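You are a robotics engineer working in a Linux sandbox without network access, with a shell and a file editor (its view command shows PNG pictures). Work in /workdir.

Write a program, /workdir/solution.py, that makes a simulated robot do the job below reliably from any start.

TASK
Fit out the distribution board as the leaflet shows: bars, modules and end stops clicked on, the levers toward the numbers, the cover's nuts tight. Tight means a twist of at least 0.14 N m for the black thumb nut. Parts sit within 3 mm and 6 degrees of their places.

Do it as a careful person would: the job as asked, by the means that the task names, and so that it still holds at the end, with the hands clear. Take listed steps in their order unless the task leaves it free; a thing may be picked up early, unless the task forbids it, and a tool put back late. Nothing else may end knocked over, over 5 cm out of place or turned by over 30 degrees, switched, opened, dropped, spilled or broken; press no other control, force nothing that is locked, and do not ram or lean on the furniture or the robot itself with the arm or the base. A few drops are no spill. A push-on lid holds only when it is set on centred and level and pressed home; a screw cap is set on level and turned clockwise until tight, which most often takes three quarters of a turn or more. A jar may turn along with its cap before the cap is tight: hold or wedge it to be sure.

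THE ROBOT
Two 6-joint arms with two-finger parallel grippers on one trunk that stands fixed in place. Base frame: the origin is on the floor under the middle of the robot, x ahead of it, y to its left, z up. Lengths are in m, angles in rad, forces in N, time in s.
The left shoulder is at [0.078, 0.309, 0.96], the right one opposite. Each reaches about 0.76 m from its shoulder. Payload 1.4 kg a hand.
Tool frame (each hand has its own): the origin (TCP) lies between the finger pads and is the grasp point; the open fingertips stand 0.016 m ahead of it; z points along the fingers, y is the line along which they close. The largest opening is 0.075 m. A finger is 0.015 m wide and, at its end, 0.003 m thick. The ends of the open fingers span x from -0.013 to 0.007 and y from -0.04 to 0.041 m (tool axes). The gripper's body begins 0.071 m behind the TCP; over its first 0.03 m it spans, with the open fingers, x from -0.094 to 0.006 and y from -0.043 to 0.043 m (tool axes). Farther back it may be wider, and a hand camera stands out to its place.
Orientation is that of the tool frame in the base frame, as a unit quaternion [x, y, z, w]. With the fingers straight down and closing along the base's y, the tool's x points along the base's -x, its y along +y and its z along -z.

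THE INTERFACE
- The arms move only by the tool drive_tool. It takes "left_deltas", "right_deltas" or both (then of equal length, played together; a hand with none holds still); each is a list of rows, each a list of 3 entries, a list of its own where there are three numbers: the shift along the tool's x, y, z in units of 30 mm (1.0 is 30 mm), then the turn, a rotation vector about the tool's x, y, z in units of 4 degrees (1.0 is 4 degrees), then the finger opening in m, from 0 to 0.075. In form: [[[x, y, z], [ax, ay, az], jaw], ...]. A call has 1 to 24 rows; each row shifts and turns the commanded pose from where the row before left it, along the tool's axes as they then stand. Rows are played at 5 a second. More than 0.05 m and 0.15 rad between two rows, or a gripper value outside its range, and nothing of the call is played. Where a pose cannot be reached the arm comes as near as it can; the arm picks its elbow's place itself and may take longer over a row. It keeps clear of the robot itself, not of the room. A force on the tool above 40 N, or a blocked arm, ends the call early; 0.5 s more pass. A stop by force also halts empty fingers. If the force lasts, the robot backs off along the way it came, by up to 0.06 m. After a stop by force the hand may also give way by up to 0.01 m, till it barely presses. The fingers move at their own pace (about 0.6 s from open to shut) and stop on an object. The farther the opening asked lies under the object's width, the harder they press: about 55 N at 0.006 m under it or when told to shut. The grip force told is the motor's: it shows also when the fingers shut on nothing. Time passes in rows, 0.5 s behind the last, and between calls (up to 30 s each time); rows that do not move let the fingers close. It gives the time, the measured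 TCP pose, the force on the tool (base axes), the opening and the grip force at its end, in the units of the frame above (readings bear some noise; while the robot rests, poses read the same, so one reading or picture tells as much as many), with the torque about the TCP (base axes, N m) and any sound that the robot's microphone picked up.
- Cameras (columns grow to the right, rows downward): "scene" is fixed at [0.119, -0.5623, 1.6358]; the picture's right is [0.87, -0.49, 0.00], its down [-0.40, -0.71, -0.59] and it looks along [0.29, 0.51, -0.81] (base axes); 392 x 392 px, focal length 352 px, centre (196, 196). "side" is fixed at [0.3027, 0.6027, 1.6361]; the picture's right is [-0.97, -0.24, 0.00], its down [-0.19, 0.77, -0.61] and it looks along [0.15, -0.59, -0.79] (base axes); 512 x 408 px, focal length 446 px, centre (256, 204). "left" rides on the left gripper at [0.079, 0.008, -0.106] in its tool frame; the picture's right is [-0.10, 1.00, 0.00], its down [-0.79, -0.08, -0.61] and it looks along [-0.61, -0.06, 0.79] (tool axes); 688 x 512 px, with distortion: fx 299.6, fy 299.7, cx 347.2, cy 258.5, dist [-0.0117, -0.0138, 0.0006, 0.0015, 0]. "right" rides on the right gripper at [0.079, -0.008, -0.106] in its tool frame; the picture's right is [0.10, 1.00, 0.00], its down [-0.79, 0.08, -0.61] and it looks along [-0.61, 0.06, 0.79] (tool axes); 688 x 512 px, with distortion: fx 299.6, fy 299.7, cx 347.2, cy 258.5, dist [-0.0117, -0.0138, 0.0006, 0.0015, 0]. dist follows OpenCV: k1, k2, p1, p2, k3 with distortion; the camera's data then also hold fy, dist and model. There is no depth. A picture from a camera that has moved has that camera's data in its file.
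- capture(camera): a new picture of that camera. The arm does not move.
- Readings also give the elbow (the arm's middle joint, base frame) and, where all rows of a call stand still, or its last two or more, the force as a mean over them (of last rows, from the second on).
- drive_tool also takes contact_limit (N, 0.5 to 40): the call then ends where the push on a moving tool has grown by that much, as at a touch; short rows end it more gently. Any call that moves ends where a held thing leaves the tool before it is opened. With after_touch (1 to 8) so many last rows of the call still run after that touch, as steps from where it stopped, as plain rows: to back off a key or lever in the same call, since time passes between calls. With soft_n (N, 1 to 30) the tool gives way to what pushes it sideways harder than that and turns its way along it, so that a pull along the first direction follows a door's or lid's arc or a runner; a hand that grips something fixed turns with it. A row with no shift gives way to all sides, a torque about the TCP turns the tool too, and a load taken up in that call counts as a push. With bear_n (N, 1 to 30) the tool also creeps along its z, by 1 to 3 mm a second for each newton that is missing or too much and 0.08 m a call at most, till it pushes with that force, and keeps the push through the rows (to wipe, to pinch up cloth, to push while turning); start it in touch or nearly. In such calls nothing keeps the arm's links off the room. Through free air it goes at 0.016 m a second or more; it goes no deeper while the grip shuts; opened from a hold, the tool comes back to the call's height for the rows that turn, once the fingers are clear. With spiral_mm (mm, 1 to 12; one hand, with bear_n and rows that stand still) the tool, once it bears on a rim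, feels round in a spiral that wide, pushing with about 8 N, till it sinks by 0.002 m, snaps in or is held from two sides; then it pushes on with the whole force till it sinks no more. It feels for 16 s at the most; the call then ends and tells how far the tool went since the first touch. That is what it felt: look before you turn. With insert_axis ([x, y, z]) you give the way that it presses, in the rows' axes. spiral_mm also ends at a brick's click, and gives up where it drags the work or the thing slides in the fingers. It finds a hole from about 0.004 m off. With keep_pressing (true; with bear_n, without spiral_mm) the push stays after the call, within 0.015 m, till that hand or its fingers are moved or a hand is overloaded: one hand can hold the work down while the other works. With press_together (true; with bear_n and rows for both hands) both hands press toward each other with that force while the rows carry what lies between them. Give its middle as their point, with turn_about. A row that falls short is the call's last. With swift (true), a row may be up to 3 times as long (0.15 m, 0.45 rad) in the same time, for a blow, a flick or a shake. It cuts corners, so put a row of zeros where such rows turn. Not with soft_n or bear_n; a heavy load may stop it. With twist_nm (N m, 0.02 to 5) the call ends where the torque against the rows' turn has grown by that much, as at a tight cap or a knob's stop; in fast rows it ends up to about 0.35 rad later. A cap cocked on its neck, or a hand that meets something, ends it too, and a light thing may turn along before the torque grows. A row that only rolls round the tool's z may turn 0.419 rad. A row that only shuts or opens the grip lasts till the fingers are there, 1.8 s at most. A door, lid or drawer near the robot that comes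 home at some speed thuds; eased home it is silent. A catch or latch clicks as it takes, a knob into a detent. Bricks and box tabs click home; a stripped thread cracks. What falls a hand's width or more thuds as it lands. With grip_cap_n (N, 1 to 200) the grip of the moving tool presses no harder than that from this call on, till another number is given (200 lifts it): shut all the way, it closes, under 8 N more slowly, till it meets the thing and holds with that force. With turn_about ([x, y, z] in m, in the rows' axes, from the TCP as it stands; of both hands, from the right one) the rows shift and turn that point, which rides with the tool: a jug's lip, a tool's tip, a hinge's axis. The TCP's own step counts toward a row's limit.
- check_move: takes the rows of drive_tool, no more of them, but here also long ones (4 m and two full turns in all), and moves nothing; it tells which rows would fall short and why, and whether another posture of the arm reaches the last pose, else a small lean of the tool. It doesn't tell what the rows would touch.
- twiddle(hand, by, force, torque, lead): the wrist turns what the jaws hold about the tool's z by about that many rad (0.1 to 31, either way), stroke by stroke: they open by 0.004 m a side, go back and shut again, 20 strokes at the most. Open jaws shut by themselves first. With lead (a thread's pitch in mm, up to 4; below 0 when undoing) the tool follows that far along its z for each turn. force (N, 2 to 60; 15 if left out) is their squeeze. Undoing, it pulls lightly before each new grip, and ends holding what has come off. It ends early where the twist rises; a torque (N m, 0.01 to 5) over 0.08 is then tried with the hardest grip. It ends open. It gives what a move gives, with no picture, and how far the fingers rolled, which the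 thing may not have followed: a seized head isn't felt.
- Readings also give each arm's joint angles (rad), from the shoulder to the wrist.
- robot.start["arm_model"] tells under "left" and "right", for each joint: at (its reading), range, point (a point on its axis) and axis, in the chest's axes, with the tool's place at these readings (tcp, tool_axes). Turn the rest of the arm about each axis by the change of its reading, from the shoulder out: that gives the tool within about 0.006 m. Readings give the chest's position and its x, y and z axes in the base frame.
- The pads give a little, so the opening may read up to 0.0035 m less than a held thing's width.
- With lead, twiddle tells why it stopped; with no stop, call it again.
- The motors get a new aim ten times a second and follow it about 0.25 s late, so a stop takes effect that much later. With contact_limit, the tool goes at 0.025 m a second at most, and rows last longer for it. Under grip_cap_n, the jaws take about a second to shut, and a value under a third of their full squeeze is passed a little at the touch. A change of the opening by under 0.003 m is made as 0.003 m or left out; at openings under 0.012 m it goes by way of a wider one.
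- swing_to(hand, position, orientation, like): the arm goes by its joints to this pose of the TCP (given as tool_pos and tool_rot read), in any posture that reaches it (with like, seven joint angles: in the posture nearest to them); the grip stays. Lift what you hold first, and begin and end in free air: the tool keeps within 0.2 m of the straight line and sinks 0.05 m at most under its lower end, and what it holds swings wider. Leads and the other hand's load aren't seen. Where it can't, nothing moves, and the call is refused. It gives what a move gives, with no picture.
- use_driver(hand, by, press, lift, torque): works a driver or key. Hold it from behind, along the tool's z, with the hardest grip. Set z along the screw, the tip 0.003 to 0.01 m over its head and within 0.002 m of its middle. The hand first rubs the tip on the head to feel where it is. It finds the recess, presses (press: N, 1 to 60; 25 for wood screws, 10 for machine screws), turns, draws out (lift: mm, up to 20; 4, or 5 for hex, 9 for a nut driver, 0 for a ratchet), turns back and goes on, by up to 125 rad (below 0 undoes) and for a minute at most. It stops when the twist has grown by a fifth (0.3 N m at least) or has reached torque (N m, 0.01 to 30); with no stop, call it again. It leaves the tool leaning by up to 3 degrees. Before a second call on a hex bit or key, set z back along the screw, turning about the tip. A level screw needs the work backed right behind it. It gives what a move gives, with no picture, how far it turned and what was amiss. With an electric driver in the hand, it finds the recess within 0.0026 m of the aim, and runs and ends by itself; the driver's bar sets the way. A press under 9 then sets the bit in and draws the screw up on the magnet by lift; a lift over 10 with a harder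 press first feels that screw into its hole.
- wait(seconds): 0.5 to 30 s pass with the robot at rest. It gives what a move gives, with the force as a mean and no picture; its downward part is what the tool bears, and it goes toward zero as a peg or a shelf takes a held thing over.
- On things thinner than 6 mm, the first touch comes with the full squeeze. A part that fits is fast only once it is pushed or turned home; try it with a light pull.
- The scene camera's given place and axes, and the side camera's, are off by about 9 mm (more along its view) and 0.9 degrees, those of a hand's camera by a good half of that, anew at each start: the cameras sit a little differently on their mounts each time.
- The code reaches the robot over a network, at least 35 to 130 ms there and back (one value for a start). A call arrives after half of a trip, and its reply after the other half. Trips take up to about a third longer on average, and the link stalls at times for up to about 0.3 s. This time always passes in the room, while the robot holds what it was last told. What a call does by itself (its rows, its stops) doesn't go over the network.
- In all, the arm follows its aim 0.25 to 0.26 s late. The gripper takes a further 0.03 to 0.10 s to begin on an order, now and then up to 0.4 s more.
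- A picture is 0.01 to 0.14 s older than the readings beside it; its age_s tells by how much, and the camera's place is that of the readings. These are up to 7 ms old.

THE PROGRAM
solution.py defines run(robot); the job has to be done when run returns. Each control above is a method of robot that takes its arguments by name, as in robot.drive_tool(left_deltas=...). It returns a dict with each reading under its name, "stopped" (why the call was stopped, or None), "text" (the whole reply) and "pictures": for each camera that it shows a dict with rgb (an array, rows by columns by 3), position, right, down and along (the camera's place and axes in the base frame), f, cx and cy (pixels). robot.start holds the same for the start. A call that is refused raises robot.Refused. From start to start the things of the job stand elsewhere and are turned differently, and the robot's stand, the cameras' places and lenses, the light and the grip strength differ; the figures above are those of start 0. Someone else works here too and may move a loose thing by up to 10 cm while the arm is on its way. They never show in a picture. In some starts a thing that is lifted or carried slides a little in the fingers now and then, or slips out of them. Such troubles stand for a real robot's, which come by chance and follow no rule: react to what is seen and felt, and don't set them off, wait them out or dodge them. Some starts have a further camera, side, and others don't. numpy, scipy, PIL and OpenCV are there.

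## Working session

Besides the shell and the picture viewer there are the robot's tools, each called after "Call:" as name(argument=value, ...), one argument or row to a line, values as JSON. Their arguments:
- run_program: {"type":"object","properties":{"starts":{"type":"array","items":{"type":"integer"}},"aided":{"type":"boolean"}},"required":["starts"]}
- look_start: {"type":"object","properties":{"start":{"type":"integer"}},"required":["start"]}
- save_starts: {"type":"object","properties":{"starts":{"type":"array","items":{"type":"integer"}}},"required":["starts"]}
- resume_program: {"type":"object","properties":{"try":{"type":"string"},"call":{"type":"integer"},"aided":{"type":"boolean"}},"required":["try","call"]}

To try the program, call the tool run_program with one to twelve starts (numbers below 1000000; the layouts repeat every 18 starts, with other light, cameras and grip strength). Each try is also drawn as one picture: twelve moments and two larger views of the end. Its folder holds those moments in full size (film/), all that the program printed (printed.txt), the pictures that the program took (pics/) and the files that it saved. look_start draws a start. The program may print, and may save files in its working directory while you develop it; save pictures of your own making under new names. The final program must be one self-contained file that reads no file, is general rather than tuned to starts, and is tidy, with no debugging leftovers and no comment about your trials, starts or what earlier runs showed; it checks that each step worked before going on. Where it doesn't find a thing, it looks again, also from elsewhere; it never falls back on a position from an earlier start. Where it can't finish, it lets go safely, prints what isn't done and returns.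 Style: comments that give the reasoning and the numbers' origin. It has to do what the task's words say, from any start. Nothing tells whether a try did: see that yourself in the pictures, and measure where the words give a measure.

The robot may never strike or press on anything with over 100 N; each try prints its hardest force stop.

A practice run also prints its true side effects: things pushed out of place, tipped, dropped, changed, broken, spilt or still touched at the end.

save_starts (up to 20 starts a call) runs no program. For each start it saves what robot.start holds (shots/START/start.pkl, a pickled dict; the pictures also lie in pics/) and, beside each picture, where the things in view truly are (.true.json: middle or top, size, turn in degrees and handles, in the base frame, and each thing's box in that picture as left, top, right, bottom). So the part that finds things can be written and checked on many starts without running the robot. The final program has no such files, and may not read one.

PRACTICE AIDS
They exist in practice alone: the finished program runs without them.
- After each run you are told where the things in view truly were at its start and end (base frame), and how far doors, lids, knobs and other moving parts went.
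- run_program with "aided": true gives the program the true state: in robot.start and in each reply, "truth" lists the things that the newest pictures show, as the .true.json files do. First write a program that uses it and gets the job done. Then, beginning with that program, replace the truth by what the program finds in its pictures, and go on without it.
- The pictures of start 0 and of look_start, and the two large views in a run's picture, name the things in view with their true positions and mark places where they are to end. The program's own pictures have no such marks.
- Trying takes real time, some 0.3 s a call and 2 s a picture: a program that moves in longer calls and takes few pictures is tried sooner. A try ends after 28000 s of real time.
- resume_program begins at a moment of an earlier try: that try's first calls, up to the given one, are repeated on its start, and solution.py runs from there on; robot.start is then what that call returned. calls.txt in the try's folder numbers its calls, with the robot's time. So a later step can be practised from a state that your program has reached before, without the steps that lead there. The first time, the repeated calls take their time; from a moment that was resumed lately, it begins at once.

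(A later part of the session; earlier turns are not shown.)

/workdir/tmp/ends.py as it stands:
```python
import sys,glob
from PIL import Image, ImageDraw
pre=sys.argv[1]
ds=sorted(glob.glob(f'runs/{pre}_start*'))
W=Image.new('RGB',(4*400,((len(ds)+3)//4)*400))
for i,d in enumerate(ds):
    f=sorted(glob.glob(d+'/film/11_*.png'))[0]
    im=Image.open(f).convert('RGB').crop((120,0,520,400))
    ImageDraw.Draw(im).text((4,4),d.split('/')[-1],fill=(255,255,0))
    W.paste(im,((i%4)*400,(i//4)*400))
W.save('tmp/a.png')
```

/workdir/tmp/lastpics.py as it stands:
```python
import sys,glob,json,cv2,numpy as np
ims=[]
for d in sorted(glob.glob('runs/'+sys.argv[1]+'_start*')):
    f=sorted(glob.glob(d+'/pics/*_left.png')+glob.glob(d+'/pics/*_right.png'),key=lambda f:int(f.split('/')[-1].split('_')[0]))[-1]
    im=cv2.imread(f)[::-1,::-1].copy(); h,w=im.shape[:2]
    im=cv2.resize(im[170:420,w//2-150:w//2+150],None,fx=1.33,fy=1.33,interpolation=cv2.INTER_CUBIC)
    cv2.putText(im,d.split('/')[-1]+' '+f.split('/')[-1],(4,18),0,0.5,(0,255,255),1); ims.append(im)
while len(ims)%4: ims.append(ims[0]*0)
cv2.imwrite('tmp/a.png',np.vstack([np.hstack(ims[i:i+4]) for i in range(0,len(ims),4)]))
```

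Call:
run_program(
  starts=[176,177,178,179,180,181,182,183,184,185,186,187],
)

```text
start 176: the program ran to its end; ended at 1648 s after 969 calls; force stops 0; side effects: none; picture: runs/061_start176/film.png
truly, at the start (base frame, m): black cable entry middle [0.35, 0.311, 0.751], turned 126.0 degrees; black cable entry middle [0.535, -0.368, 0.751], turned -76.0 degrees; copper busbar middle [0.3, -0.081, 0.743], turned -95.0 degrees; board cover middle [0.67, -0.051, 0.771], turned -88.0 degrees; wide red main switch middle [0.535, 0.374, 0.758], turned -7.0 degrees; wide black leakage breaker middle [0.658, -0.353, 0.758], turned 0.0 degrees; yellow band breaker middle [0.547, 0.14, 0.778], turned -102.0 degrees; blue band breaker middle [0.397, 0.247, 0.778], turned -111.0 degrees; blue band breaker middle [0.544, -0.29, 0.778], turned -94.0 degrees; red band breaker middle [0.408, -0.211, 0.778], turned -100.0 degrees; green band breaker middle [0.547, 0.209, 0.778], turned -103.0 degrees; red band breaker middle [0.435, 0.163, 0.778], turned -73.0 degrees; green band breaker middle [0.443, -0.276, 0.778], turned -66.0 degrees; plain blank module middle [0.545, -0.235, 0.775], turned -92.0 degrees; grey end stop middle [0.637, 0.199, 0.745], turned -122.0 degrees; black thumb nut middle [0.439, 0.397, 0.747], turned 118.0 degrees
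truly, at the end (base frame, m): black cable entry middle [0.407, 0.02, 0.755], turned 90.0 degrees; black cable entry middle [0.407, -0.101, 0.755], turned 90.0 degrees; copper busbar middle [0.449, -0.068, 0.796], turned 90.0 degrees; board cover middle [0.484, -0.041, 0.797], turned -90.0 degrees; wide red main switch middle [0.485, 0.05, 0.785], turned -90.0 degrees; wide black leakage breaker middle [0.485, 0.014, 0.785], turned -90.0 degrees; yellow band breaker middle [0.485, -0.013, 0.785], turned -90.0 degrees; blue band breaker middle [0.485, -0.031, 0.785], turned -90.0 degrees; blue band breaker middle [0.485, -0.049, 0.785], turned -90.0 degrees; red band breaker middle [0.485, -0.067, 0.785], turned -90.0 degrees; green band breaker middle [0.485, -0.121, 0.785], turned -90.0 degrees; red band breaker middle [0.485, -0.103, 0.785], turned -90.0 degrees; green band breaker middle [0.485, -0.085, 0.785], turned -90.0 degrees; plain blank module middle [0.485, -0.139, 0.782], turned -90.0 degrees; grey end stop middle [0.485, 0.073, 0.767], turned -91.0 degrees; black thumb nut middle [0.485, 0.093, 0.817], turned 93.0 degrees
main switch: no free way for the right arm
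main switch: the left arm fell short
The board is fitted out and closed.

start 177: the program ran to its end; ended at 1845 s after 1057 calls; force stops 0; side effects: none; picture: runs/061_start177/film.png
truly, at the start (base frame, m): black cable entry middle [0.524, 0.325, 0.751], turned -3.0 degrees; black cable entry middle [0.659, -0.326, 0.751], turned 147.0 degrees; copper busbar middle [0.35, 0.01, 0.755], turned -90.0 degrees; board cover middle [0.67, 0.026, 0.771], turned -86.0 degrees; wide red main switch middle [0.703, 0.251, 0.758], turned -23.0 degrees; wide black leakage breaker middle [0.573, -0.285, 0.758], turned 112.0 degrees; yellow band breaker middle [0.549, 0.221, 0.778], turned -94.0 degrees; blue band breaker middle [0.444, 0.271, 0.778], turned -91.0 degrees; blue band breaker middle [0.647, -0.19, 0.778], turned -73.0 degrees; red band breaker middle [0.368, -0.187, 0.778], turned -93.0 degrees; green band breaker middle [0.547, 0.28, 0.778], turned -106.0 degrees; red band breaker middle [0.445, 0.216, 0.778], turned -76.0 degrees; green band breaker middle [0.5, -0.208, 0.778], turned -96.0 degrees; plain blank module middle [0.441, -0.344, 0.749], turned 177.0 degrees; grey end stop middle [0.556, 0.385, 0.745], turned 114.0 degrees; black thumb nut middle [0.385, 0.323, 0.747], turned 81.0 degrees
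truly, at the end (base frame, m): black cable entry middle [0.407, 0.07, 0.755], turned -90.0 degrees; black cable entry middle [0.407, -0.051, 0.755], turned -90.0 degrees; copper busbar middle [0.449, -0.018, 0.796], turned -90.0 degrees; board cover middle [0.486, 0.01, 0.797], turned -90.0 degrees; wide red main switch middle [0.485, 0.1, 0.785], turned -89.0 degrees; wide black leakage breaker middle [0.485, 0.064, 0.785], turned -89.0 degrees; yellow band breaker middle [0.485, 0.037, 0.785], turned -90.0 degrees; blue band breaker middle [0.485, 0.019, 0.785], turned -90.0 degrees; blue band breaker middle [0.485, 0.001, 0.785], turned -90.0 degrees; red band breaker middle [0.485, -0.017, 0.785], turned -90.0 degrees; green band breaker middle [0.485, -0.071, 0.785], turned -90.0 degrees; red band breaker middle [0.485, -0.053, 0.785], turned -90.0 degrees; green band breaker middle [0.485, -0.035, 0.785], turned -90.0 degrees; plain blank module middle [0.485, -0.089, 0.782], turned -90.0 degrees; grey end stop middle [0.485, 0.123, 0.767], turned 91.0 degrees; black thumb nut middle [0.485, 0.143, 0.817], turned 50.0 degrees
blank module: the blank module is not where it was
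The board is fitted out and closed.

start 178: the program ran to its end; ended at 2106 s after 1101 calls; force stops 0; side effects: none; picture: runs/061_start178/film.png
truly, at the start (base frame, m): black cable entry middle [0.696, 0.343, 0.751], turned -38.0 degrees; black cable entry middle [0.46, -0.254, 0.751], turned -107.0 degrees; copper busbar middle [0.35, 0.01, 0.755], turned -90.0 degrees; board cover middle [0.688, 0.011, 0.771], turned -90.0 degrees; wide red main switch middle [0.517, 0.393, 0.758], turned -176.0 degrees; wide black leakage breaker middle [0.575, -0.304, 0.758], turned -60.0 degrees; yellow band breaker middle [0.588, 0.189, 0.778], turned -96.0 degrees; blue band breaker middle [0.564, 0.298, 0.778], turned -93.0 degrees; blue band breaker middle [0.545, -0.24, 0.778], turned -89.0 degrees; red band breaker middle [0.425, -0.194, 0.778], turned -91.0 degrees; green band breaker middle [0.473, 0.251, 0.778], turned -105.0 degrees; red band breaker middle [0.412, 0.198, 0.778], turned -100.0 degrees; green band breaker middle [0.382, -0.264, 0.778], turned -90.0 degrees; plain blank module middle [0.527, -0.177, 0.749], turned 153.0 degrees; grey end stop middle [0.679, 0.224, 0.745], turned 99.0 degrees; black thumb nut middle [0.357, 0.326, 0.747], turned 121.0 degrees
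truly, at the end (base frame, m): black cable entry middle [0.407, 0.07, 0.755], turned -90.0 degrees; black cable entry middle [0.407, -0.05, 0.755], turned -90.0 degrees; copper busbar middle [0.449, -0.016, 0.796], turned -90.0 degrees; board cover middle [0.485, 0.01, 0.797], turned -90.0 degrees; wide red main switch middle [0.485, 0.1, 0.785], turned -90.0 degrees; wide black leakage breaker middle [0.485, 0.064, 0.785], turned -90.0 degrees; yellow band breaker middle [0.485, 0.037, 0.785], turned -90.0 degrees; blue band breaker middle [0.485, 0.019, 0.785], turned -90.0 degrees; blue band breaker middle [0.485, 0.001, 0.785], turned -90.0 degrees; red band breaker middle [0.485, -0.017, 0.785], turned -90.0 degrees; green band breaker middle [0.485, -0.071, 0.785], turned -90.0 degrees; red band breaker middle [0.485, -0.053, 0.785], turned -90.0 degrees; green band breaker middle [0.485, -0.035, 0.785], turned -90.0 degrees; plain blank module middle [0.485, -0.089, 0.782], turned -90.0 degrees; grey end stop middle [0.485, 0.123, 0.767], turned -90.0 degrees; black thumb nut middle [0.485, 0.143, 0.817], turned 95.0 degrees
main switch: the main switch has slipped from the left hand
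leakage breaker: the leakage breaker has slipped from the right hand
leakage breaker: the leakage breaker is not where it was
blue breaker: the blue breaker has slipped from the right hand
end stop: the fingers do not get round the end stop
The board is fitted out and closed.

start 179: the program ran to its end; ended at 1778 s after 1034 calls; force stops 0; side effects: none; picture: runs/061_start179/film.png
truly, at the start (base frame, m): black cable entry middle [0.343, 0.105, 0.751], turned -138.0 degrees; black cable entry middle [0.446, -0.351, 0.751], turned 168.0 degrees; copper busbar middle [0.523, 0.006, 0.749], turned -85.0 degrees; board cover middle [0.676, -0.031, 0.771], turned -89.0 degrees; wide red main switch middle [0.747, 0.276, 0.758], turned 58.0 degrees; wide black leakage breaker middle [0.744, -0.324, 0.758], turned -104.0 degrees; yellow band breaker middle [0.578, 0.16, 0.778], turned -72.0 degrees; blue band breaker middle [0.443, 0.252, 0.778], turned -103.0 degrees; blue band breaker middle [0.542, -0.336, 0.778], turned -88.0 degrees; red band breaker middle [0.477, -0.242, 0.778], turned -76.0 degrees; green band breaker middle [0.603, 0.225, 0.778], turned -110.0 degrees; red band breaker middle [0.405, 0.172, 0.778], turned -111.0 degrees; green band breaker middle [0.438, -0.29, 0.778], turned -88.0 degrees; plain blank module middle [0.342, -0.359, 0.749], turned -132.0 degrees; grey end stop middle [0.603, 0.346, 0.745], turned -31.0 degrees; black thumb nut middle [0.333, 0.331, 0.747], turned -117.0 degrees
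truly, at the end (base frame, m): black cable entry middle [0.407, 0.02, 0.755], turned -90.0 degrees; black cable entry middle [0.407, -0.1, 0.755], turned -90.0 degrees; copper busbar middle [0.448, -0.069, 0.796], turned -90.0 degrees; board cover middle [0.484, -0.041, 0.797], turned -90.0 degrees; wide red main switch middle [0.485, 0.05, 0.785], turned -90.0 degrees; wide black leakage breaker middle [0.485, 0.014, 0.785], turned -90.0 degrees; yellow band breaker middle [0.485, -0.013, 0.785], turned -90.0 degrees; blue band breaker middle [0.485, -0.031, 0.785], turned -90.0 degrees; blue band breaker middle [0.485, -0.049, 0.785], turned -90.0 degrees; red band breaker middle [0.485, -0.067, 0.785], turned -90.0 degrees; green band breaker middle [0.485, -0.121, 0.785], turned -90.0 degrees; red band breaker middle [0.485, -0.103, 0.785], turned -90.0 degrees; green band breaker middle [0.485, -0.085, 0.785], turned -90.0 degrees; plain blank module middle [0.485, -0.139, 0.782], turned -90.0 degrees; grey end stop middle [0.485, 0.073, 0.767], turned 89.0 degrees; black thumb nut middle [0.485, 0.093, 0.817], turned -148.0 degrees
blue bar: the busbar has slipped from the left hand
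end stop: the end stop is not where it was
thumb nut: the fingers do not get round the nut
The board is fitted out and closed.

start 180: the program ran to its end; ended at 1809 s after 1059 calls; force stops 0; side effects: none; picture: runs/061_start180/film.png
truly, at the start (base frame, m): black cable entry middle [0.532, 0.367, 0.751], turned 145.0 degrees; black cable entry middle [0.541, -0.219, 0.751], turned 108.0 degrees; copper busbar middle [0.313, 0.073, 0.743], turned 101.0 degrees; board cover middle [0.676, -0.035, 0.771], turned -90.0 degrees; wide red main switch middle [0.365, 0.316, 0.758], turned -139.0 degrees; wide black leakage breaker middle [0.715, -0.26, 0.758], turned -85.0 degrees; yellow band breaker middle [0.575, 0.161, 0.778], turned -102.0 degrees; blue band breaker middle [0.343, 0.208, 0.778], turned -68.0 degrees; blue band breaker middle [0.594, -0.281, 0.778], turned -103.0 degrees; red band breaker middle [0.461, -0.242, 0.778], turned -87.0 degrees; green band breaker middle [0.472, 0.216, 0.778], turned -72.0 degrees; red band breaker middle [0.443, 0.141, 0.778], turned -90.0 degrees; green band breaker middle [0.424, -0.332, 0.778], turned -103.0 degrees; plain blank module middle [0.581, -0.366, 0.749], turned 35.0 degrees; grey end stop middle [0.691, 0.212, 0.745], turned -42.0 degrees; black thumb nut middle [0.381, 0.091, 0.747], turned 96.0 degrees
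truly, at the end (base frame, m): black cable entry middle [0.407, 0.02, 0.755], turned 90.0 degrees; black cable entry middle [0.406, -0.101, 0.755], turned -90.0 degrees; copper busbar middle [0.448, -0.069, 0.796], turned 90.0 degrees; board cover middle [0.485, -0.041, 0.797], turned -90.0 degrees; wide red main switch middle [0.485, 0.05, 0.785], turned -90.0 degrees; wide black leakage breaker middle [0.485, 0.014, 0.785], turned -90.0 degrees; yellow band breaker middle [0.485, -0.013, 0.785], turned -90.0 degrees; blue band breaker middle [0.485, -0.031, 0.785], turned -90.0 degrees; blue band breaker middle [0.485, -0.049, 0.785], turned -90.0 degrees; red band breaker middle [0.485, -0.067, 0.785], turned -90.0 degrees; green band breaker middle [0.485, -0.121, 0.785], turned -90.0 degrees; red band breaker middle [0.485, -0.103, 0.785], turned -90.0 degrees; green band breaker middle [0.485, -0.085, 0.785], turned -90.0 degrees; plain blank module middle [0.485, -0.139, 0.782], turned 90.0 degrees; grey end stop middle [0.485, 0.073, 0.767], turned 90.0 degrees; black thumb nut middle [0.485, 0.093, 0.817], turned 66.0 degrees
main switch: no free way for the right arm
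yellow breaker: the yellow breaker has slipped from the left hand
The board is fitted out and closed.

start 181: the program ran to its end; ended at 2224 s after 1246 calls; force stops 0; side effects: none; picture: runs/061_start181/film.png
truly, at the start (base frame, m): black cable entry middle [0.709, 0.123, 0.751], turned 103.0 degrees; black cable entry middle [0.395, -0.213, 0.751], turned -79.0 degrees; copper busbar middle [0.382, -0.064, 0.743], turned -85.0 degrees; board cover middle [0.671, -0.08, 0.771], turned -86.0 degrees; wide red main switch middle [0.766, 0.205, 0.758], turned 4.0 degrees; wide black leakage breaker middle [0.35, -0.415, 0.758], turned 59.0 degrees; yellow band breaker middle [0.552, 0.113, 0.778], turned -97.0 degrees; blue band breaker middle [0.443, 0.15, 0.778], turned -79.0 degrees; blue band breaker middle [0.542, -0.379, 0.778], turned -70.0 degrees; red band breaker middle [0.466, -0.286, 0.778], turned -64.0 degrees; green band breaker middle [0.543, 0.203, 0.778], turned -100.0 degrees; red band breaker middle [0.431, 0.101, 0.778], turned -98.0 degrees; green band breaker middle [0.362, -0.319, 0.778], turned -106.0 degrees; plain blank module middle [0.605, -0.282, 0.749], turned 4.0 degrees; grey end stop middle [0.498, 0.302, 0.745], turned 114.0 degrees; black thumb nut middle [0.394, 0.238, 0.747], turned 45.0 degrees
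truly, at the end (base frame, m): black cable entry middle [0.407, -0.03, 0.755], turned 90.0 degrees; black cable entry middle [0.407, -0.15, 0.755], turned -90.0 degrees; copper busbar middle [0.448, -0.117, 0.796], turned -90.0 degrees; board cover middle [0.485, -0.09, 0.797], turned -90.0 degrees; wide red main switch middle [0.485, 0.0, 0.785], turned -90.0 degrees; wide black leakage breaker middle [0.485, -0.036, 0.785], turned -90.0 degrees; yellow band breaker middle [0.485, -0.063, 0.785], turned -90.0 degrees; blue band breaker middle [0.485, -0.081, 0.785], turned -90.0 degrees; blue band breaker middle [0.485, -0.099, 0.785], turned -90.0 degrees; red band breaker middle [0.485, -0.117, 0.785], turned -90.0 degrees; green band breaker middle [0.485, -0.171, 0.785], turned -90.0 degrees; red band breaker middle [0.485, -0.153, 0.785], turned -90.0 degrees; green band breaker middle [0.485, -0.135, 0.785], turned -90.0 degrees; plain blank module middle [0.485, -0.189, 0.782], turned -90.0 degrees; grey end stop middle [0.485, 0.023, 0.767], turned 90.0 degrees; black thumb nut middle [0.485, 0.043, 0.817], turned 4.0 degrees
cable entry: the cable entry is not where it was
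cable entry: the cable entry is not where it was
cable entry: the cable entry is not where it was
cable entry: the cable entry is not where it was
cable entry: the cable entry is not where it was
cable entry: the cable entry is not where it was
cable entry: the right arm cannot reach there
thumb nut: the fingers do not get round the nut
thumb nut: the fingers do not get round the nut
The board is fitted out and closed.

start 182: the program ran to its end; ended at 1619 s after 954 calls; force stops 0; side effects: none; picture: runs/061_start182/film.png
truly, at the start (base frame, m): black cable entry middle [0.374, 0.367, 0.751], turned 3.0 degrees; black cable entry middle [0.346, -0.332, 0.751], turned -145.0 degrees; copper busbar middle [0.528, -0.023, 0.748], turned -90.0 degrees; board cover middle [0.668, -0.044, 0.771], turned -91.0 degrees; wide red main switch middle [0.466, 0.326, 0.758], turned 146.0 degrees; wide black leakage breaker middle [0.687, -0.342, 0.758], turned -114.0 degrees; yellow band breaker middle [0.544, 0.169, 0.778], turned -88.0 degrees; blue band breaker middle [0.435, 0.218, 0.778], turned -85.0 degrees; blue band breaker middle [0.556, -0.306, 0.778], turned -73.0 degrees; red band breaker middle [0.394, -0.23, 0.778], turned -90.0 degrees; green band breaker middle [0.544, 0.225, 0.778], turned -63.0 degrees; red band breaker middle [0.375, 0.14, 0.778], turned -92.0 degrees; green band breaker middle [0.374, -0.278, 0.778], turned -92.0 degrees; plain blank module middle [0.552, -0.25, 0.775], turned -80.0 degrees; grey end stop middle [0.741, 0.245, 0.745], turned -106.0 degrees; black thumb nut middle [0.67, 0.238, 0.747], turned 4.0 degrees
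truly, at the end (base frame, m): black cable entry middle [0.407, 0.02, 0.755], turned -90.0 degrees; black cable entry middle [0.406, -0.1, 0.755], turned -90.0 degrees; copper busbar middle [0.448, -0.067, 0.796], turned 90.0 degrees; board cover middle [0.484, -0.04, 0.797], turned -90.0 degrees; wide red main switch middle [0.485, 0.05, 0.785], turned -90.0 degrees; wide black leakage breaker middle [0.485, 0.014, 0.785], turned -90.0 degrees; yellow band breaker middle [0.485, -0.013, 0.785], turned -90.0 degrees; blue band breaker middle [0.485, -0.031, 0.785], turned -90.0 degrees; blue band breaker middle [0.485, -0.049, 0.785], turned -90.0 degrees; red band breaker middle [0.485, -0.067, 0.785], turned -90.0 degrees; green band breaker middle [0.485, -0.121, 0.785], turned -90.0 degrees; red band breaker middle [0.485, -0.103, 0.785], turned -90.0 degrees; green band breaker middle [0.485, -0.085, 0.785], turned -90.0 degrees; plain blank module middle [0.485, -0.139, 0.782], turned 90.0 degrees; grey end stop middle [0.485, -0.153, 0.767], turned 90.0 degrees; black thumb nut middle [0.485, 0.093, 0.817], turned -22.0 degrees
blue bar: something is in the way of the blue bar
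The board is fitted out and closed.

start 183: the program ran to its end; ended at 1932 s after 1138 calls; force stops 0; side effects: none; picture: runs/061_start183/film.png
truly, at the start (base frame, m): black cable entry middle [0.421, 0.22, 0.751], turned 25.0 degrees; black cable entry middle [0.501, -0.472, 0.751], turned 170.0 degrees; copper busbar middle [0.439, -0.119, 0.743], turned -85.0 degrees; board cover middle [0.722, -0.133, 0.771], turned -86.0 degrees; wide red main switch middle [0.749, 0.105, 0.758], turned 38.0 degrees; wide black leakage breaker middle [0.644, -0.482, 0.758], turned -76.0 degrees; yellow band breaker middle [0.626, 0.073, 0.778], turned -90.0 degrees; blue band breaker middle [0.436, 0.1, 0.778], turned -92.0 degrees; blue band breaker middle [0.623, -0.368, 0.778], turned -81.0 degrees; red band breaker middle [0.488, -0.323, 0.778], turned -99.0 degrees; green band breaker middle [0.615, 0.154, 0.778], turned -66.0 degrees; red band breaker middle [0.496, 0.05, 0.778], turned -84.0 degrees; green band breaker middle [0.456, -0.384, 0.778], turned -83.0 degrees; plain blank module middle [0.78, -0.388, 0.749], turned -127.0 degrees; grey end stop middle [0.631, 0.25, 0.745], turned 103.0 degrees; black thumb nut middle [0.556, 0.226, 0.747], turned -139.0 degrees
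truly, at the end (base frame, m): black cable entry middle [0.457, -0.08, 0.755], turned -90.0 degrees; black cable entry middle [0.457, -0.201, 0.755], turned -90.0 degrees; copper busbar middle [0.499, -0.168, 0.796], turned -90.0 degrees; board cover middle [0.535, -0.141, 0.797], turned -90.0 degrees; wide red main switch middle [0.535, -0.05, 0.785], turned -90.0 degrees; wide black leakage breaker middle [0.535, -0.086, 0.785], turned -90.0 degrees; yellow band breaker middle [0.535, -0.113, 0.785], turned -90.0 degrees; blue band breaker middle [0.535, -0.131, 0.785], turned -90.0 degrees; blue band breaker middle [0.535, -0.149, 0.785], turned -90.0 degrees; red band breaker middle [0.535, -0.167, 0.785], turned -90.0 degrees; green band breaker middle [0.535, -0.221, 0.785], turned -90.0 degrees; red band breaker middle [0.535, -0.203, 0.785], turned -90.0 degrees; green band breaker middle [0.535, -0.185, 0.785], turned -90.0 degrees; plain blank module middle [0.535, -0.239, 0.782], turned -90.0 degrees; black thumb nut middle [0.535, -0.007, 0.817], turned -159.0 degrees; grey end stop middle [0.535, -0.253, 0.767], turned 90.0 degrees
cable entry: the cable entry is not where it was
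cover: the fingers do not get round the cover
The board is fitted out and closed.

start 184: the program ran to its end; ended at 1792 s after 1019 calls; force stops 0; side effects: none; picture: runs/061_start184/film.png
truly, at the start (base frame, m): black cable entry middle [0.463, 0.163, 0.751], turned -124.0 degrees; black cable entry middle [0.518, -0.41, 0.751], turned 37.0 degrees; copper busbar middle [0.328, -0.201, 0.743], turned -145.0 degrees; board cover middle [0.678, -0.09, 0.771], turned -90.0 degrees; wide red main switch middle [0.668, 0.165, 0.758], turned 149.0 degrees; wide black leakage breaker middle [0.613, -0.428, 0.758], turned 107.0 degrees; yellow band breaker middle [0.547, 0.089, 0.778], turned -103.0 degrees; blue band breaker middle [0.376, 0.194, 0.778], turned -72.0 degrees; blue band breaker middle [0.576, -0.332, 0.778], turned -75.0 degrees; red band breaker middle [0.379, -0.286, 0.778], turned -93.0 degrees; green band breaker middle [0.537, 0.176, 0.778], turned -74.0 degrees; red band breaker middle [0.431, 0.104, 0.778], turned -100.0 degrees; green band breaker middle [0.449, -0.336, 0.778], turned -77.0 degrees; plain blank module middle [0.483, -0.27, 0.775], turned -97.0 degrees; grey end stop middle [0.568, 0.288, 0.745], turned 70.0 degrees; black thumb nut middle [0.323, 0.039, 0.747], turned 170.0 degrees
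truly, at the end (base frame, m): black cable entry middle [0.407, -0.031, 0.755], turned -90.0 degrees; black cable entry middle [0.407, -0.15, 0.755], turned 90.0 degrees; copper busbar middle [0.448, -0.117, 0.796], turned 90.0 degrees; board cover middle [0.485, -0.09, 0.797], turned -90.0 degrees; wide red main switch middle [0.485, 0.0, 0.785], turned -90.0 degrees; wide black leakage breaker middle [0.485, -0.036, 0.785], turned -90.0 degrees; yellow band breaker middle [0.485, -0.063, 0.785], turned -90.0 degrees; blue band breaker middle [0.485, -0.081, 0.785], turned -90.0 degrees; blue band breaker middle [0.485, -0.099, 0.785], turned -90.0 degrees; red band breaker middle [0.485, -0.117, 0.785], turned -90.0 degrees; green band breaker middle [0.485, -0.171, 0.785], turned -90.0 degrees; red band breaker middle [0.485, -0.153, 0.785], turned -90.0 degrees; green band breaker middle [0.485, -0.135, 0.785], turned -90.0 degrees; plain blank module middle [0.485, -0.189, 0.782], turned -90.0 degrees; black thumb nut middle [0.485, 0.043, 0.817], turned 137.0 degrees; grey end stop middle [0.485, -0.203, 0.767], turned -90.0 degrees
green bar: the green bar has slipped from the right hand
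main switch: something is in the way of the main switch
main switch: something is in the way of the main switch
main switch: the main switch does not get down to the table
busbar: something is in the way of the busbar
The board is fitted out and closed.

start 185: the program ran to its end; ended at 1879 s after 1089 calls; force stops 0; side effects: none; picture: runs/061_start185/film.png
truly, at the start (base frame, m): black cable entry middle [0.488, 0.306, 0.751], turned -152.0 degrees; black cable entry middle [0.667, -0.323, 0.751], turned 83.0 degrees; copper busbar middle [0.303, -0.063, 0.743], turned 97.0 degrees; board cover middle [0.682, -0.049, 0.771], turned -88.0 degrees; wide red main switch middle [0.735, 0.225, 0.758], turned -168.0 degrees; wide black leakage breaker middle [0.499, -0.363, 0.758], turned 15.0 degrees; yellow band breaker middle [0.55, 0.136, 0.778], turned -100.0 degrees; blue band breaker middle [0.433, 0.234, 0.778], turned -85.0 degrees; blue band breaker middle [0.616, -0.281, 0.778], turned -88.0 degrees; red band breaker middle [0.432, -0.224, 0.778], turned -109.0 degrees; green band breaker middle [0.539, 0.207, 0.778], turned -72.0 degrees; red band breaker middle [0.425, 0.183, 0.778], turned -95.0 degrees; green band breaker middle [0.455, -0.288, 0.778], turned -89.0 degrees; plain blank module middle [0.54, -0.236, 0.775], turned -93.0 degrees; grey end stop middle [0.65, 0.167, 0.745], turned -81.0 degrees; black thumb nut middle [0.307, 0.049, 0.747], turned 23.0 degrees
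truly, at the end (base frame, m): black cable entry middle [0.407, 0.02, 0.755], turned 90.0 degrees; black cable entry middle [0.406, -0.1, 0.755], turned 90.0 degrees; copper busbar middle [0.448, -0.068, 0.796], turned -89.0 degrees; board cover middle [0.485, -0.04, 0.797], turned -90.0 degrees; wide red main switch middle [0.485, 0.05, 0.785], turned -90.0 degrees; wide black leakage breaker middle [0.485, 0.014, 0.785], turned -90.0 degrees; yellow band breaker middle [0.485, -0.013, 0.785], turned -90.0 degrees; blue band breaker middle [0.485, -0.031, 0.785], turned -90.0 degrees; blue band breaker middle [0.485, -0.049, 0.785], turned -90.0 degrees; red band breaker middle [0.485, -0.067, 0.785], turned -90.0 degrees; green band breaker middle [0.485, -0.121, 0.785], turned -90.0 degrees; red band breaker middle [0.485, -0.103, 0.785], turned -90.0 degrees; green band breaker middle [0.485, -0.085, 0.785], turned -90.0 degrees; plain blank module middle [0.485, -0.139, 0.782], turned -90.0 degrees; grey end stop middle [0.485, 0.073, 0.767], turned -91.0 degrees; black thumb nut middle [0.485, 0.093, 0.817], turned -23.0 degrees
cable entry: the cable entry is not where it was
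main switch: the main switch is not where it was
yellow breaker: the yellow breaker has slipped from the right hand
The board is fitted out and closed.

start 186: the program ran to its end; ended at 1774 s after 1037 calls; force stops 0; side effects: none; picture: runs/061_start186/film.png
truly, at the start (base frame, m): black cable entry middle [0.45, 0.359, 0.751], turned -178.0 degrees; black cable entry middle [0.599, -0.262, 0.751], turned 146.0 degrees; copper busbar middle [0.435, 0.017, 0.748], turned -75.0 degrees; board cover middle [0.676, 0.019, 0.771], turned 83.0 degrees; wide red main switch middle [0.669, 0.294, 0.758], turned -98.0 degrees; wide black leakage breaker middle [0.701, -0.226, 0.758], turned 17.0 degrees; yellow band breaker middle [0.583, 0.211, 0.778], turned -83.0 degrees; blue band breaker middle [0.398, 0.244, 0.778], turned -90.0 degrees; blue band breaker middle [0.591, -0.175, 0.778], turned -97.0 degrees; red band breaker middle [0.45, -0.184, 0.778], turned -83.0 degrees; green band breaker middle [0.516, 0.254, 0.778], turned -88.0 degrees; red band breaker middle [0.427, 0.205, 0.778], turned -83.0 degrees; green band breaker middle [0.423, -0.235, 0.778], turned -97.0 degrees; plain blank module middle [0.319, -0.117, 0.749], turned -159.0 degrees; grey end stop middle [0.449, 0.455, 0.745], turned -9.0 degrees; black thumb nut middle [0.339, 0.35, 0.747], turned 158.0 degrees
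truly, at the end (base frame, m): black cable entry middle [0.407, 0.07, 0.755], turned 90.0 degrees; black cable entry middle [0.407, -0.05, 0.755], turned -90.0 degrees; copper busbar middle [0.448, -0.017, 0.796], turned 90.0 degrees; board cover middle [0.486, 0.01, 0.797], turned 90.0 degrees; wide red main switch middle [0.485, 0.1, 0.785], turned -90.0 degrees; wide black leakage breaker middle [0.485, 0.064, 0.785], turned -90.0 degrees; yellow band breaker middle [0.485, 0.037, 0.785], turned -90.0 degrees; blue band breaker middle [0.485, 0.019, 0.785], turned -90.0 degrees; blue band breaker middle [0.485, 0.001, 0.785], turned -90.0 degrees; red band breaker middle [0.485, -0.017, 0.785], turned -90.0 degrees; green band breaker middle [0.485, -0.071, 0.785], turned -90.0 degrees; red band breaker middle [0.485, -0.053, 0.785], turned -90.0 degrees; green band breaker middle [0.485, -0.035, 0.785], turned -90.0 degrees; plain blank module middle [0.485, -0.089, 0.782], turned -90.0 degrees; grey end stop middle [0.485, 0.123, 0.767], turned -90.0 degrees; black thumb nut middle [0.485, 0.143, 0.817], turned 130.0 degrees
blue breaker: the blue breaker has slipped from the right hand
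blue breaker: the fingers do not get round the blue breaker
The board is fitted out and closed.

start 187: the program ran to its end; ended at 1752 s after 986 calls; force stops 0; side effects: none; picture: runs/061_start187/film.png
truly, at the start (base frame, m): black cable entry middle [0.53, 0.2, 0.751], turned 167.0 degrees; black cable entry middle [0.359, -0.371, 0.751], turned 172.0 degrees; copper busbar middle [0.35, -0.04, 0.755], turned -90.0 degrees; board cover middle [0.678, -0.04, 0.771], turned -90.0 degrees; wide red main switch middle [0.698, 0.206, 0.758], turned 36.0 degrees; wide black leakage breaker middle [0.499, -0.393, 0.758], turned -100.0 degrees; yellow band breaker middle [0.534, 0.149, 0.778], turned -107.0 degrees; blue band breaker middle [0.428, 0.248, 0.778], turned -58.0 degrees; blue band breaker middle [0.558, -0.313, 0.778], turned -81.0 degrees; red band breaker middle [0.409, -0.245, 0.778], turned -89.0 degrees; green band breaker middle [0.57, 0.244, 0.778], turned -97.0 degrees; red band breaker middle [0.416, 0.175, 0.778], turned -95.0 degrees; green band breaker middle [0.353, -0.298, 0.778], turned -103.0 degrees; plain blank module middle [0.547, -0.264, 0.749], turned 0.0 degrees; grey end stop middle [0.514, 0.326, 0.745], turned -78.0 degrees; black thumb nut middle [0.349, 0.23, 0.747], turned 37.0 degrees
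truly, at the end (base frame, m): black cable entry middle [0.407, 0.02, 0.755], turned 90.0 degrees; black cable entry middle [0.407, -0.1, 0.755], turned -90.0 degrees; copper busbar middle [0.448, -0.069, 0.796], turned -90.0 degrees; board cover middle [0.484, -0.041, 0.797], turned -90.0 degrees; wide red main switch middle [0.485, 0.05, 0.785], turned -90.0 degrees; wide black leakage breaker middle [0.485, 0.014, 0.785], turned -90.0 degrees; yellow band breaker middle [0.485, -0.013, 0.785], turned -90.0 degrees; blue band breaker middle [0.485, -0.031, 0.785], turned -90.0 degrees; blue band breaker middle [0.485, -0.049, 0.785], turned -90.0 degrees; red band breaker middle [0.485, -0.067, 0.785], turned -90.0 degrees; green band breaker middle [0.485, -0.121, 0.785], turned -90.0 degrees; red band breaker middle [0.485, -0.103, 0.785], turned -90.0 degrees; green band breaker middle [0.485, -0.085, 0.785], turned -90.0 degrees; plain blank module middle [0.485, -0.139, 0.782], turned -90.0 degrees; grey end stop middle [0.485, 0.073, 0.767], turned 90.0 degrees; black thumb nut middle [0.485, 0.093, 0.817], turned 18.0 degrees
cable entry: the cable entry is not where it was
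The board is fitted out and closed.
```

```bash
cd /workdir && cmp solution.py backup/solution_v2.py && echo same && python tmp/lastpics.py 061 && cp tmp/a.png tmp/last061.png && python tmp/ends.py 061 && cp tmp/a.png tmp/ends061.png && wc solution.py && ls runs | tail -14
```

```text
same
  2794  19896 148987 solution.py
059_start129
060_start165
061_start176
061_start177
061_start178
061_start179
061_start180
061_start181
061_start182
061_start183
061_start184
061_start185
061_start186
061_start187
```

View /workdir/tmp/last061.png

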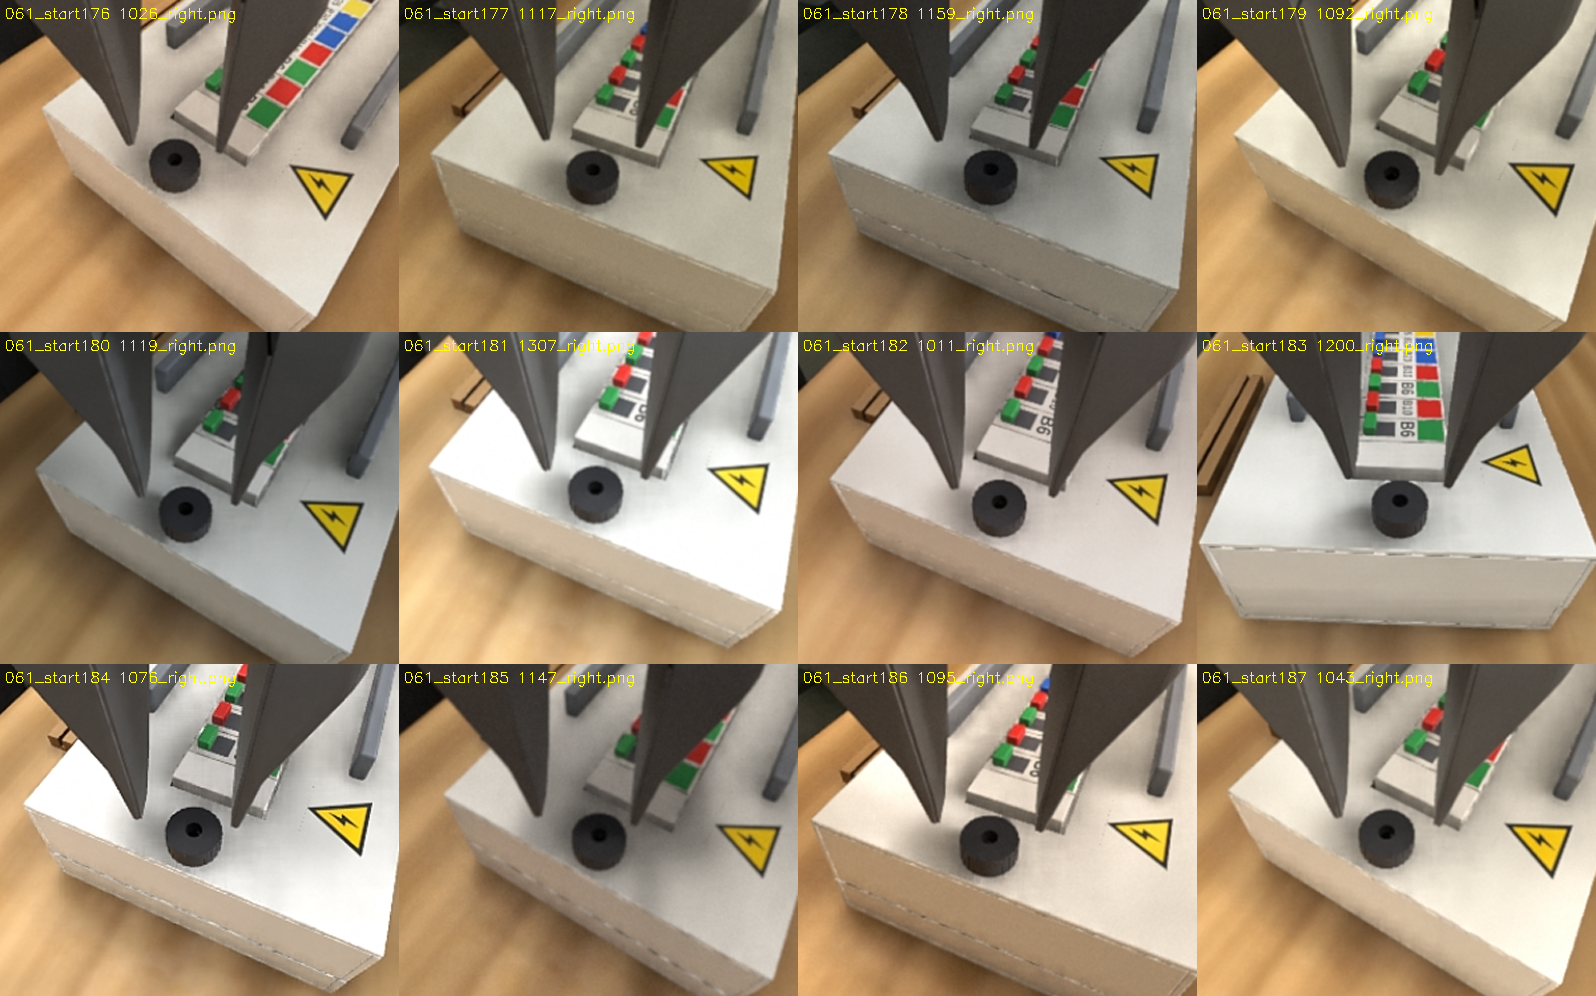

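View /workdir/tmp/ends061.png

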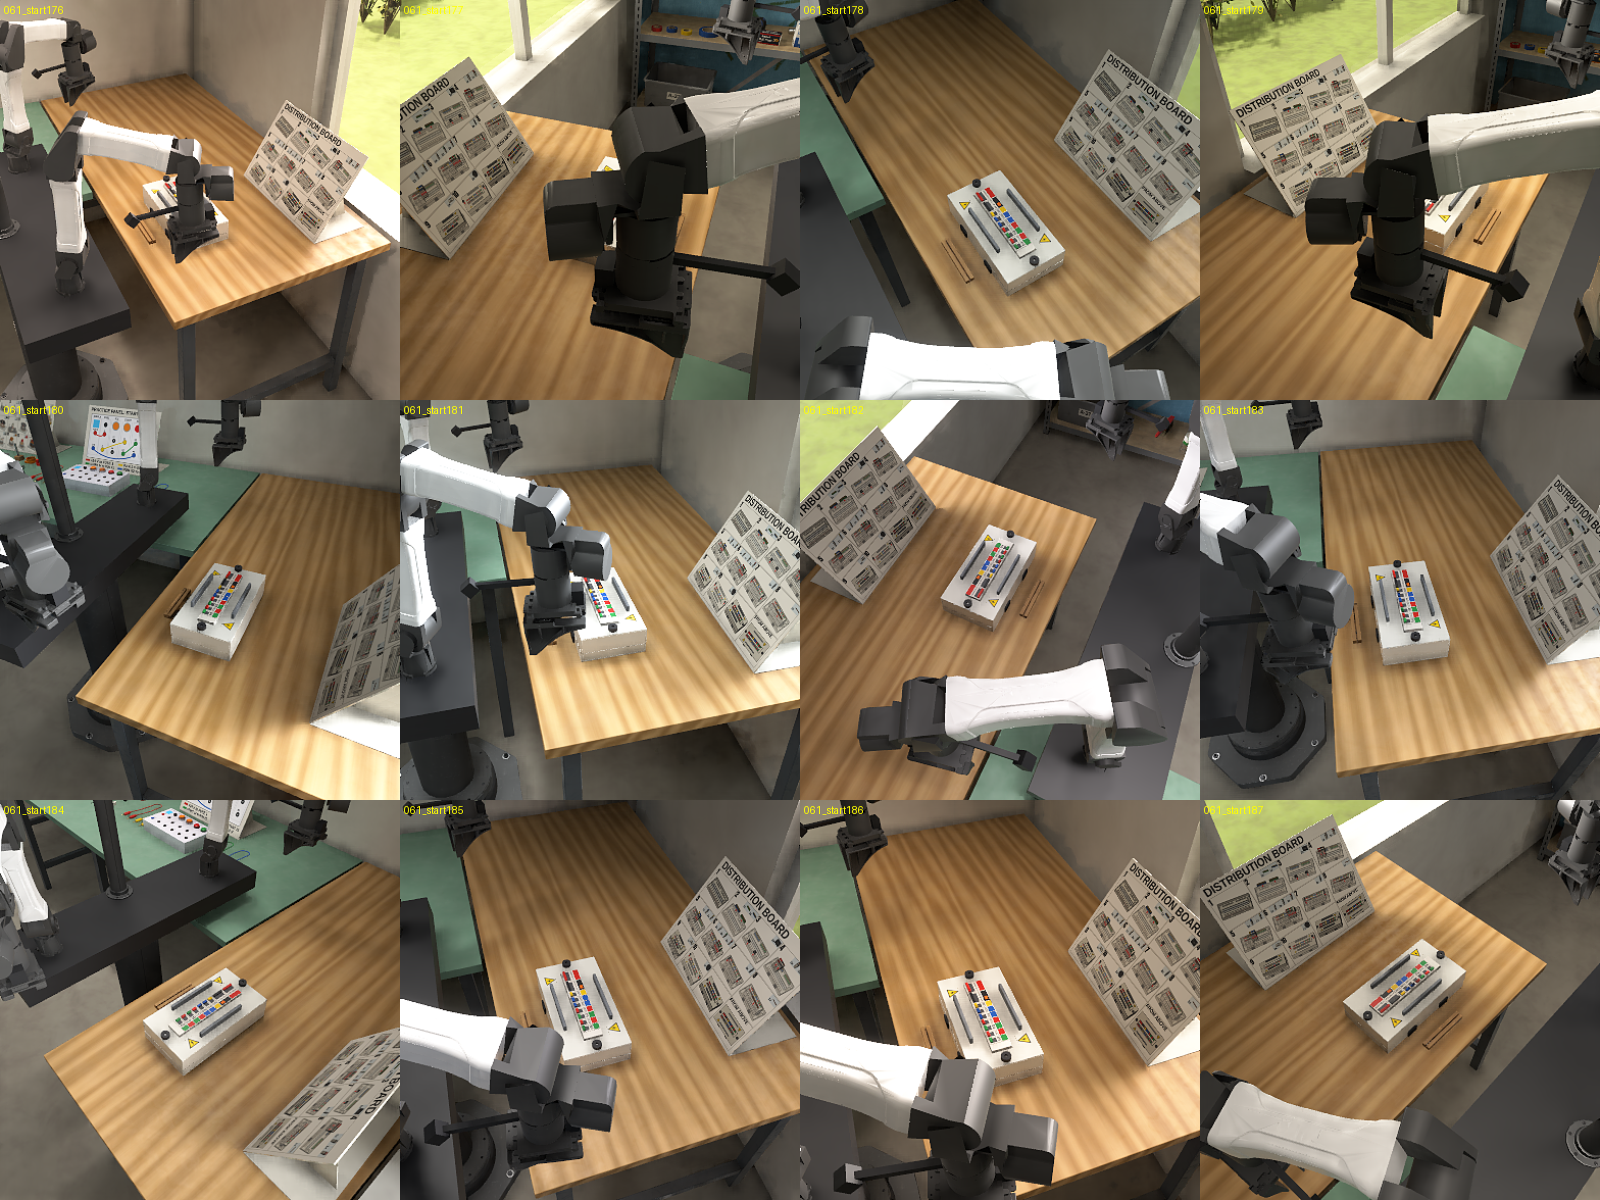

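```bash
cd /workdir && ls runs/061_start176 | head -20; for r in runs/061_start*; do echo "== $r"; grep -i -E "twiddle" $r/calls.txt | tail -4 | cut -c1-420; tail -1 $r/printed.txt; done
```

```text
calls.txt
film
film.png
pics
printed.txt
solution.py
== runs/061_start176
The board is fitted out and closed.
== runs/061_start177
The board is fitted out and closed.
== runs/061_start178
The board is fitted out and closed.
== runs/061_start179
The board is fitted out and closed.
== runs/061_start180
The board is fitted out and closed.
== runs/061_start181
The board is fitted out and closed.
== runs/061_start182
The board is fitted out and closed.
== runs/061_start183
The board is fitted out and closed.
== runs/061_start184
The board is fitted out and closed.
== runs/061_start185
The board is fitted out and closed.
== runs/061_start186
The board is fitted out and closed.
== runs/061_start187
The board is fitted out and closed.
```

```bash
cd /workdir && grep -n -i -E "truth|open\(|pickle|imwrite|imread|\.save|debug|trial|earlier run|start [0-9]|batch|TODO" solution.py | head -20; echo ---; grep -n -E "^import|^from" solution.py; echo ---; grep -n -i "twiddle" solution.py; python -m py_compile solution.py && echo compiles
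```

```text
---
11:import contextlib
12:import itertools
13:import math
14:import re
15:from collections import namedtuple
17:import cv2
18:import numpy as np
19:from scipy.spatial import ConvexHull
20:from scipy.spatial.distance import cdist
21:from scipy.spatial.transform import Rotation
---
compiles
```

```bash
cd /workdir && cmp solution.py runs/061_start187/solution.py && echo "same file as the last run"; grep -n -i -E "twist_nm|TIGHT|0\.22|0\.14" solution.py | head -30; echo; tail -12 runs/061_start176/calls.txt | cut -c1-300; echo; grep -i -E "nut" runs/061_start1*/printed.txt | cut -c1-200 | head -60
```

```text
same file as the last run
496:        return s / (np.abs(s) + (0.06 + 0.22 * self.size).reshape(shape))
621:    "black": (("black", "charcoal", "hole", "finger"), (0.05, 0.05, 3.75), (0.12, 0.14, 0.38)),
627:    "copper": (("copper",), (0.64, 0.7, 4.35), (0.14, 0.2, 0.45)),
640:        wooden = (np.abs(few - wood) < (0.18, 0.22, 1.2)).all(2)
1790:TIGHT_ROOM = 5 * MM  # the same in the board and wherever else there is little space
1882:        ways = [(JAW_ROOM, 2 if self.thing.flat else 0.8, 0.1 + abs(lean)), (TIGHT_ROOM, 0.8, 0.6 + abs(lean))]
1938:                cost[hold, k] += self.crowding(hold, self.hand(hold, targets[k], TIGHT_ROOM), least - 1 * MM) / 2
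1955:            usable &= np.linalg.norm(spots - self.away_from.middle(), axis=1) > 0.22
2084:            for length in (0.01, *np.arange(0.02, 0.22, 0.02)):
2400:    let_go(arm, TIGHT_ROOM)
2512:        let_go(arm, TIGHT_ROOM)
2527:# Tightening the nuts. An upright hand hardly reaches the studs, so the hand
2533:TIGHT = 0.22  # N m; a margin on the 0.14 asked for
2573:        stopped = arm.follow(path[1:], free=False, twist_nm=TIGHT)["stopped"]
2583:def tighten(scene, nut, doubt):
2595:            raise Trouble("the nut does not get tight")
2736:                    tighten(scene, thing, doubt)

957 1635.2 s drive_tool
958 1636.0 s drive_tool
959 1636.8 s drive_tool
960 1637.6 s drive_tool
961 1638.6 s drive_tool
962 1639.6 s drive_tool
963 1640.5 s drive_tool
964 1641.3 s swing_to
965 1642.0 s drive_tool
966 1643.4 s drive_tool
967 1643.5 s capture
968 1648.0 s drive_tool

runs/061_start179/printed.txt:thumb nut: the fingers do not get round the nut
runs/061_start181/printed.txt:thumb nut: the fingers do not get round the nut
runs/061_start181/printed.txt:thumb nut: the fingers do not get round the nut
```

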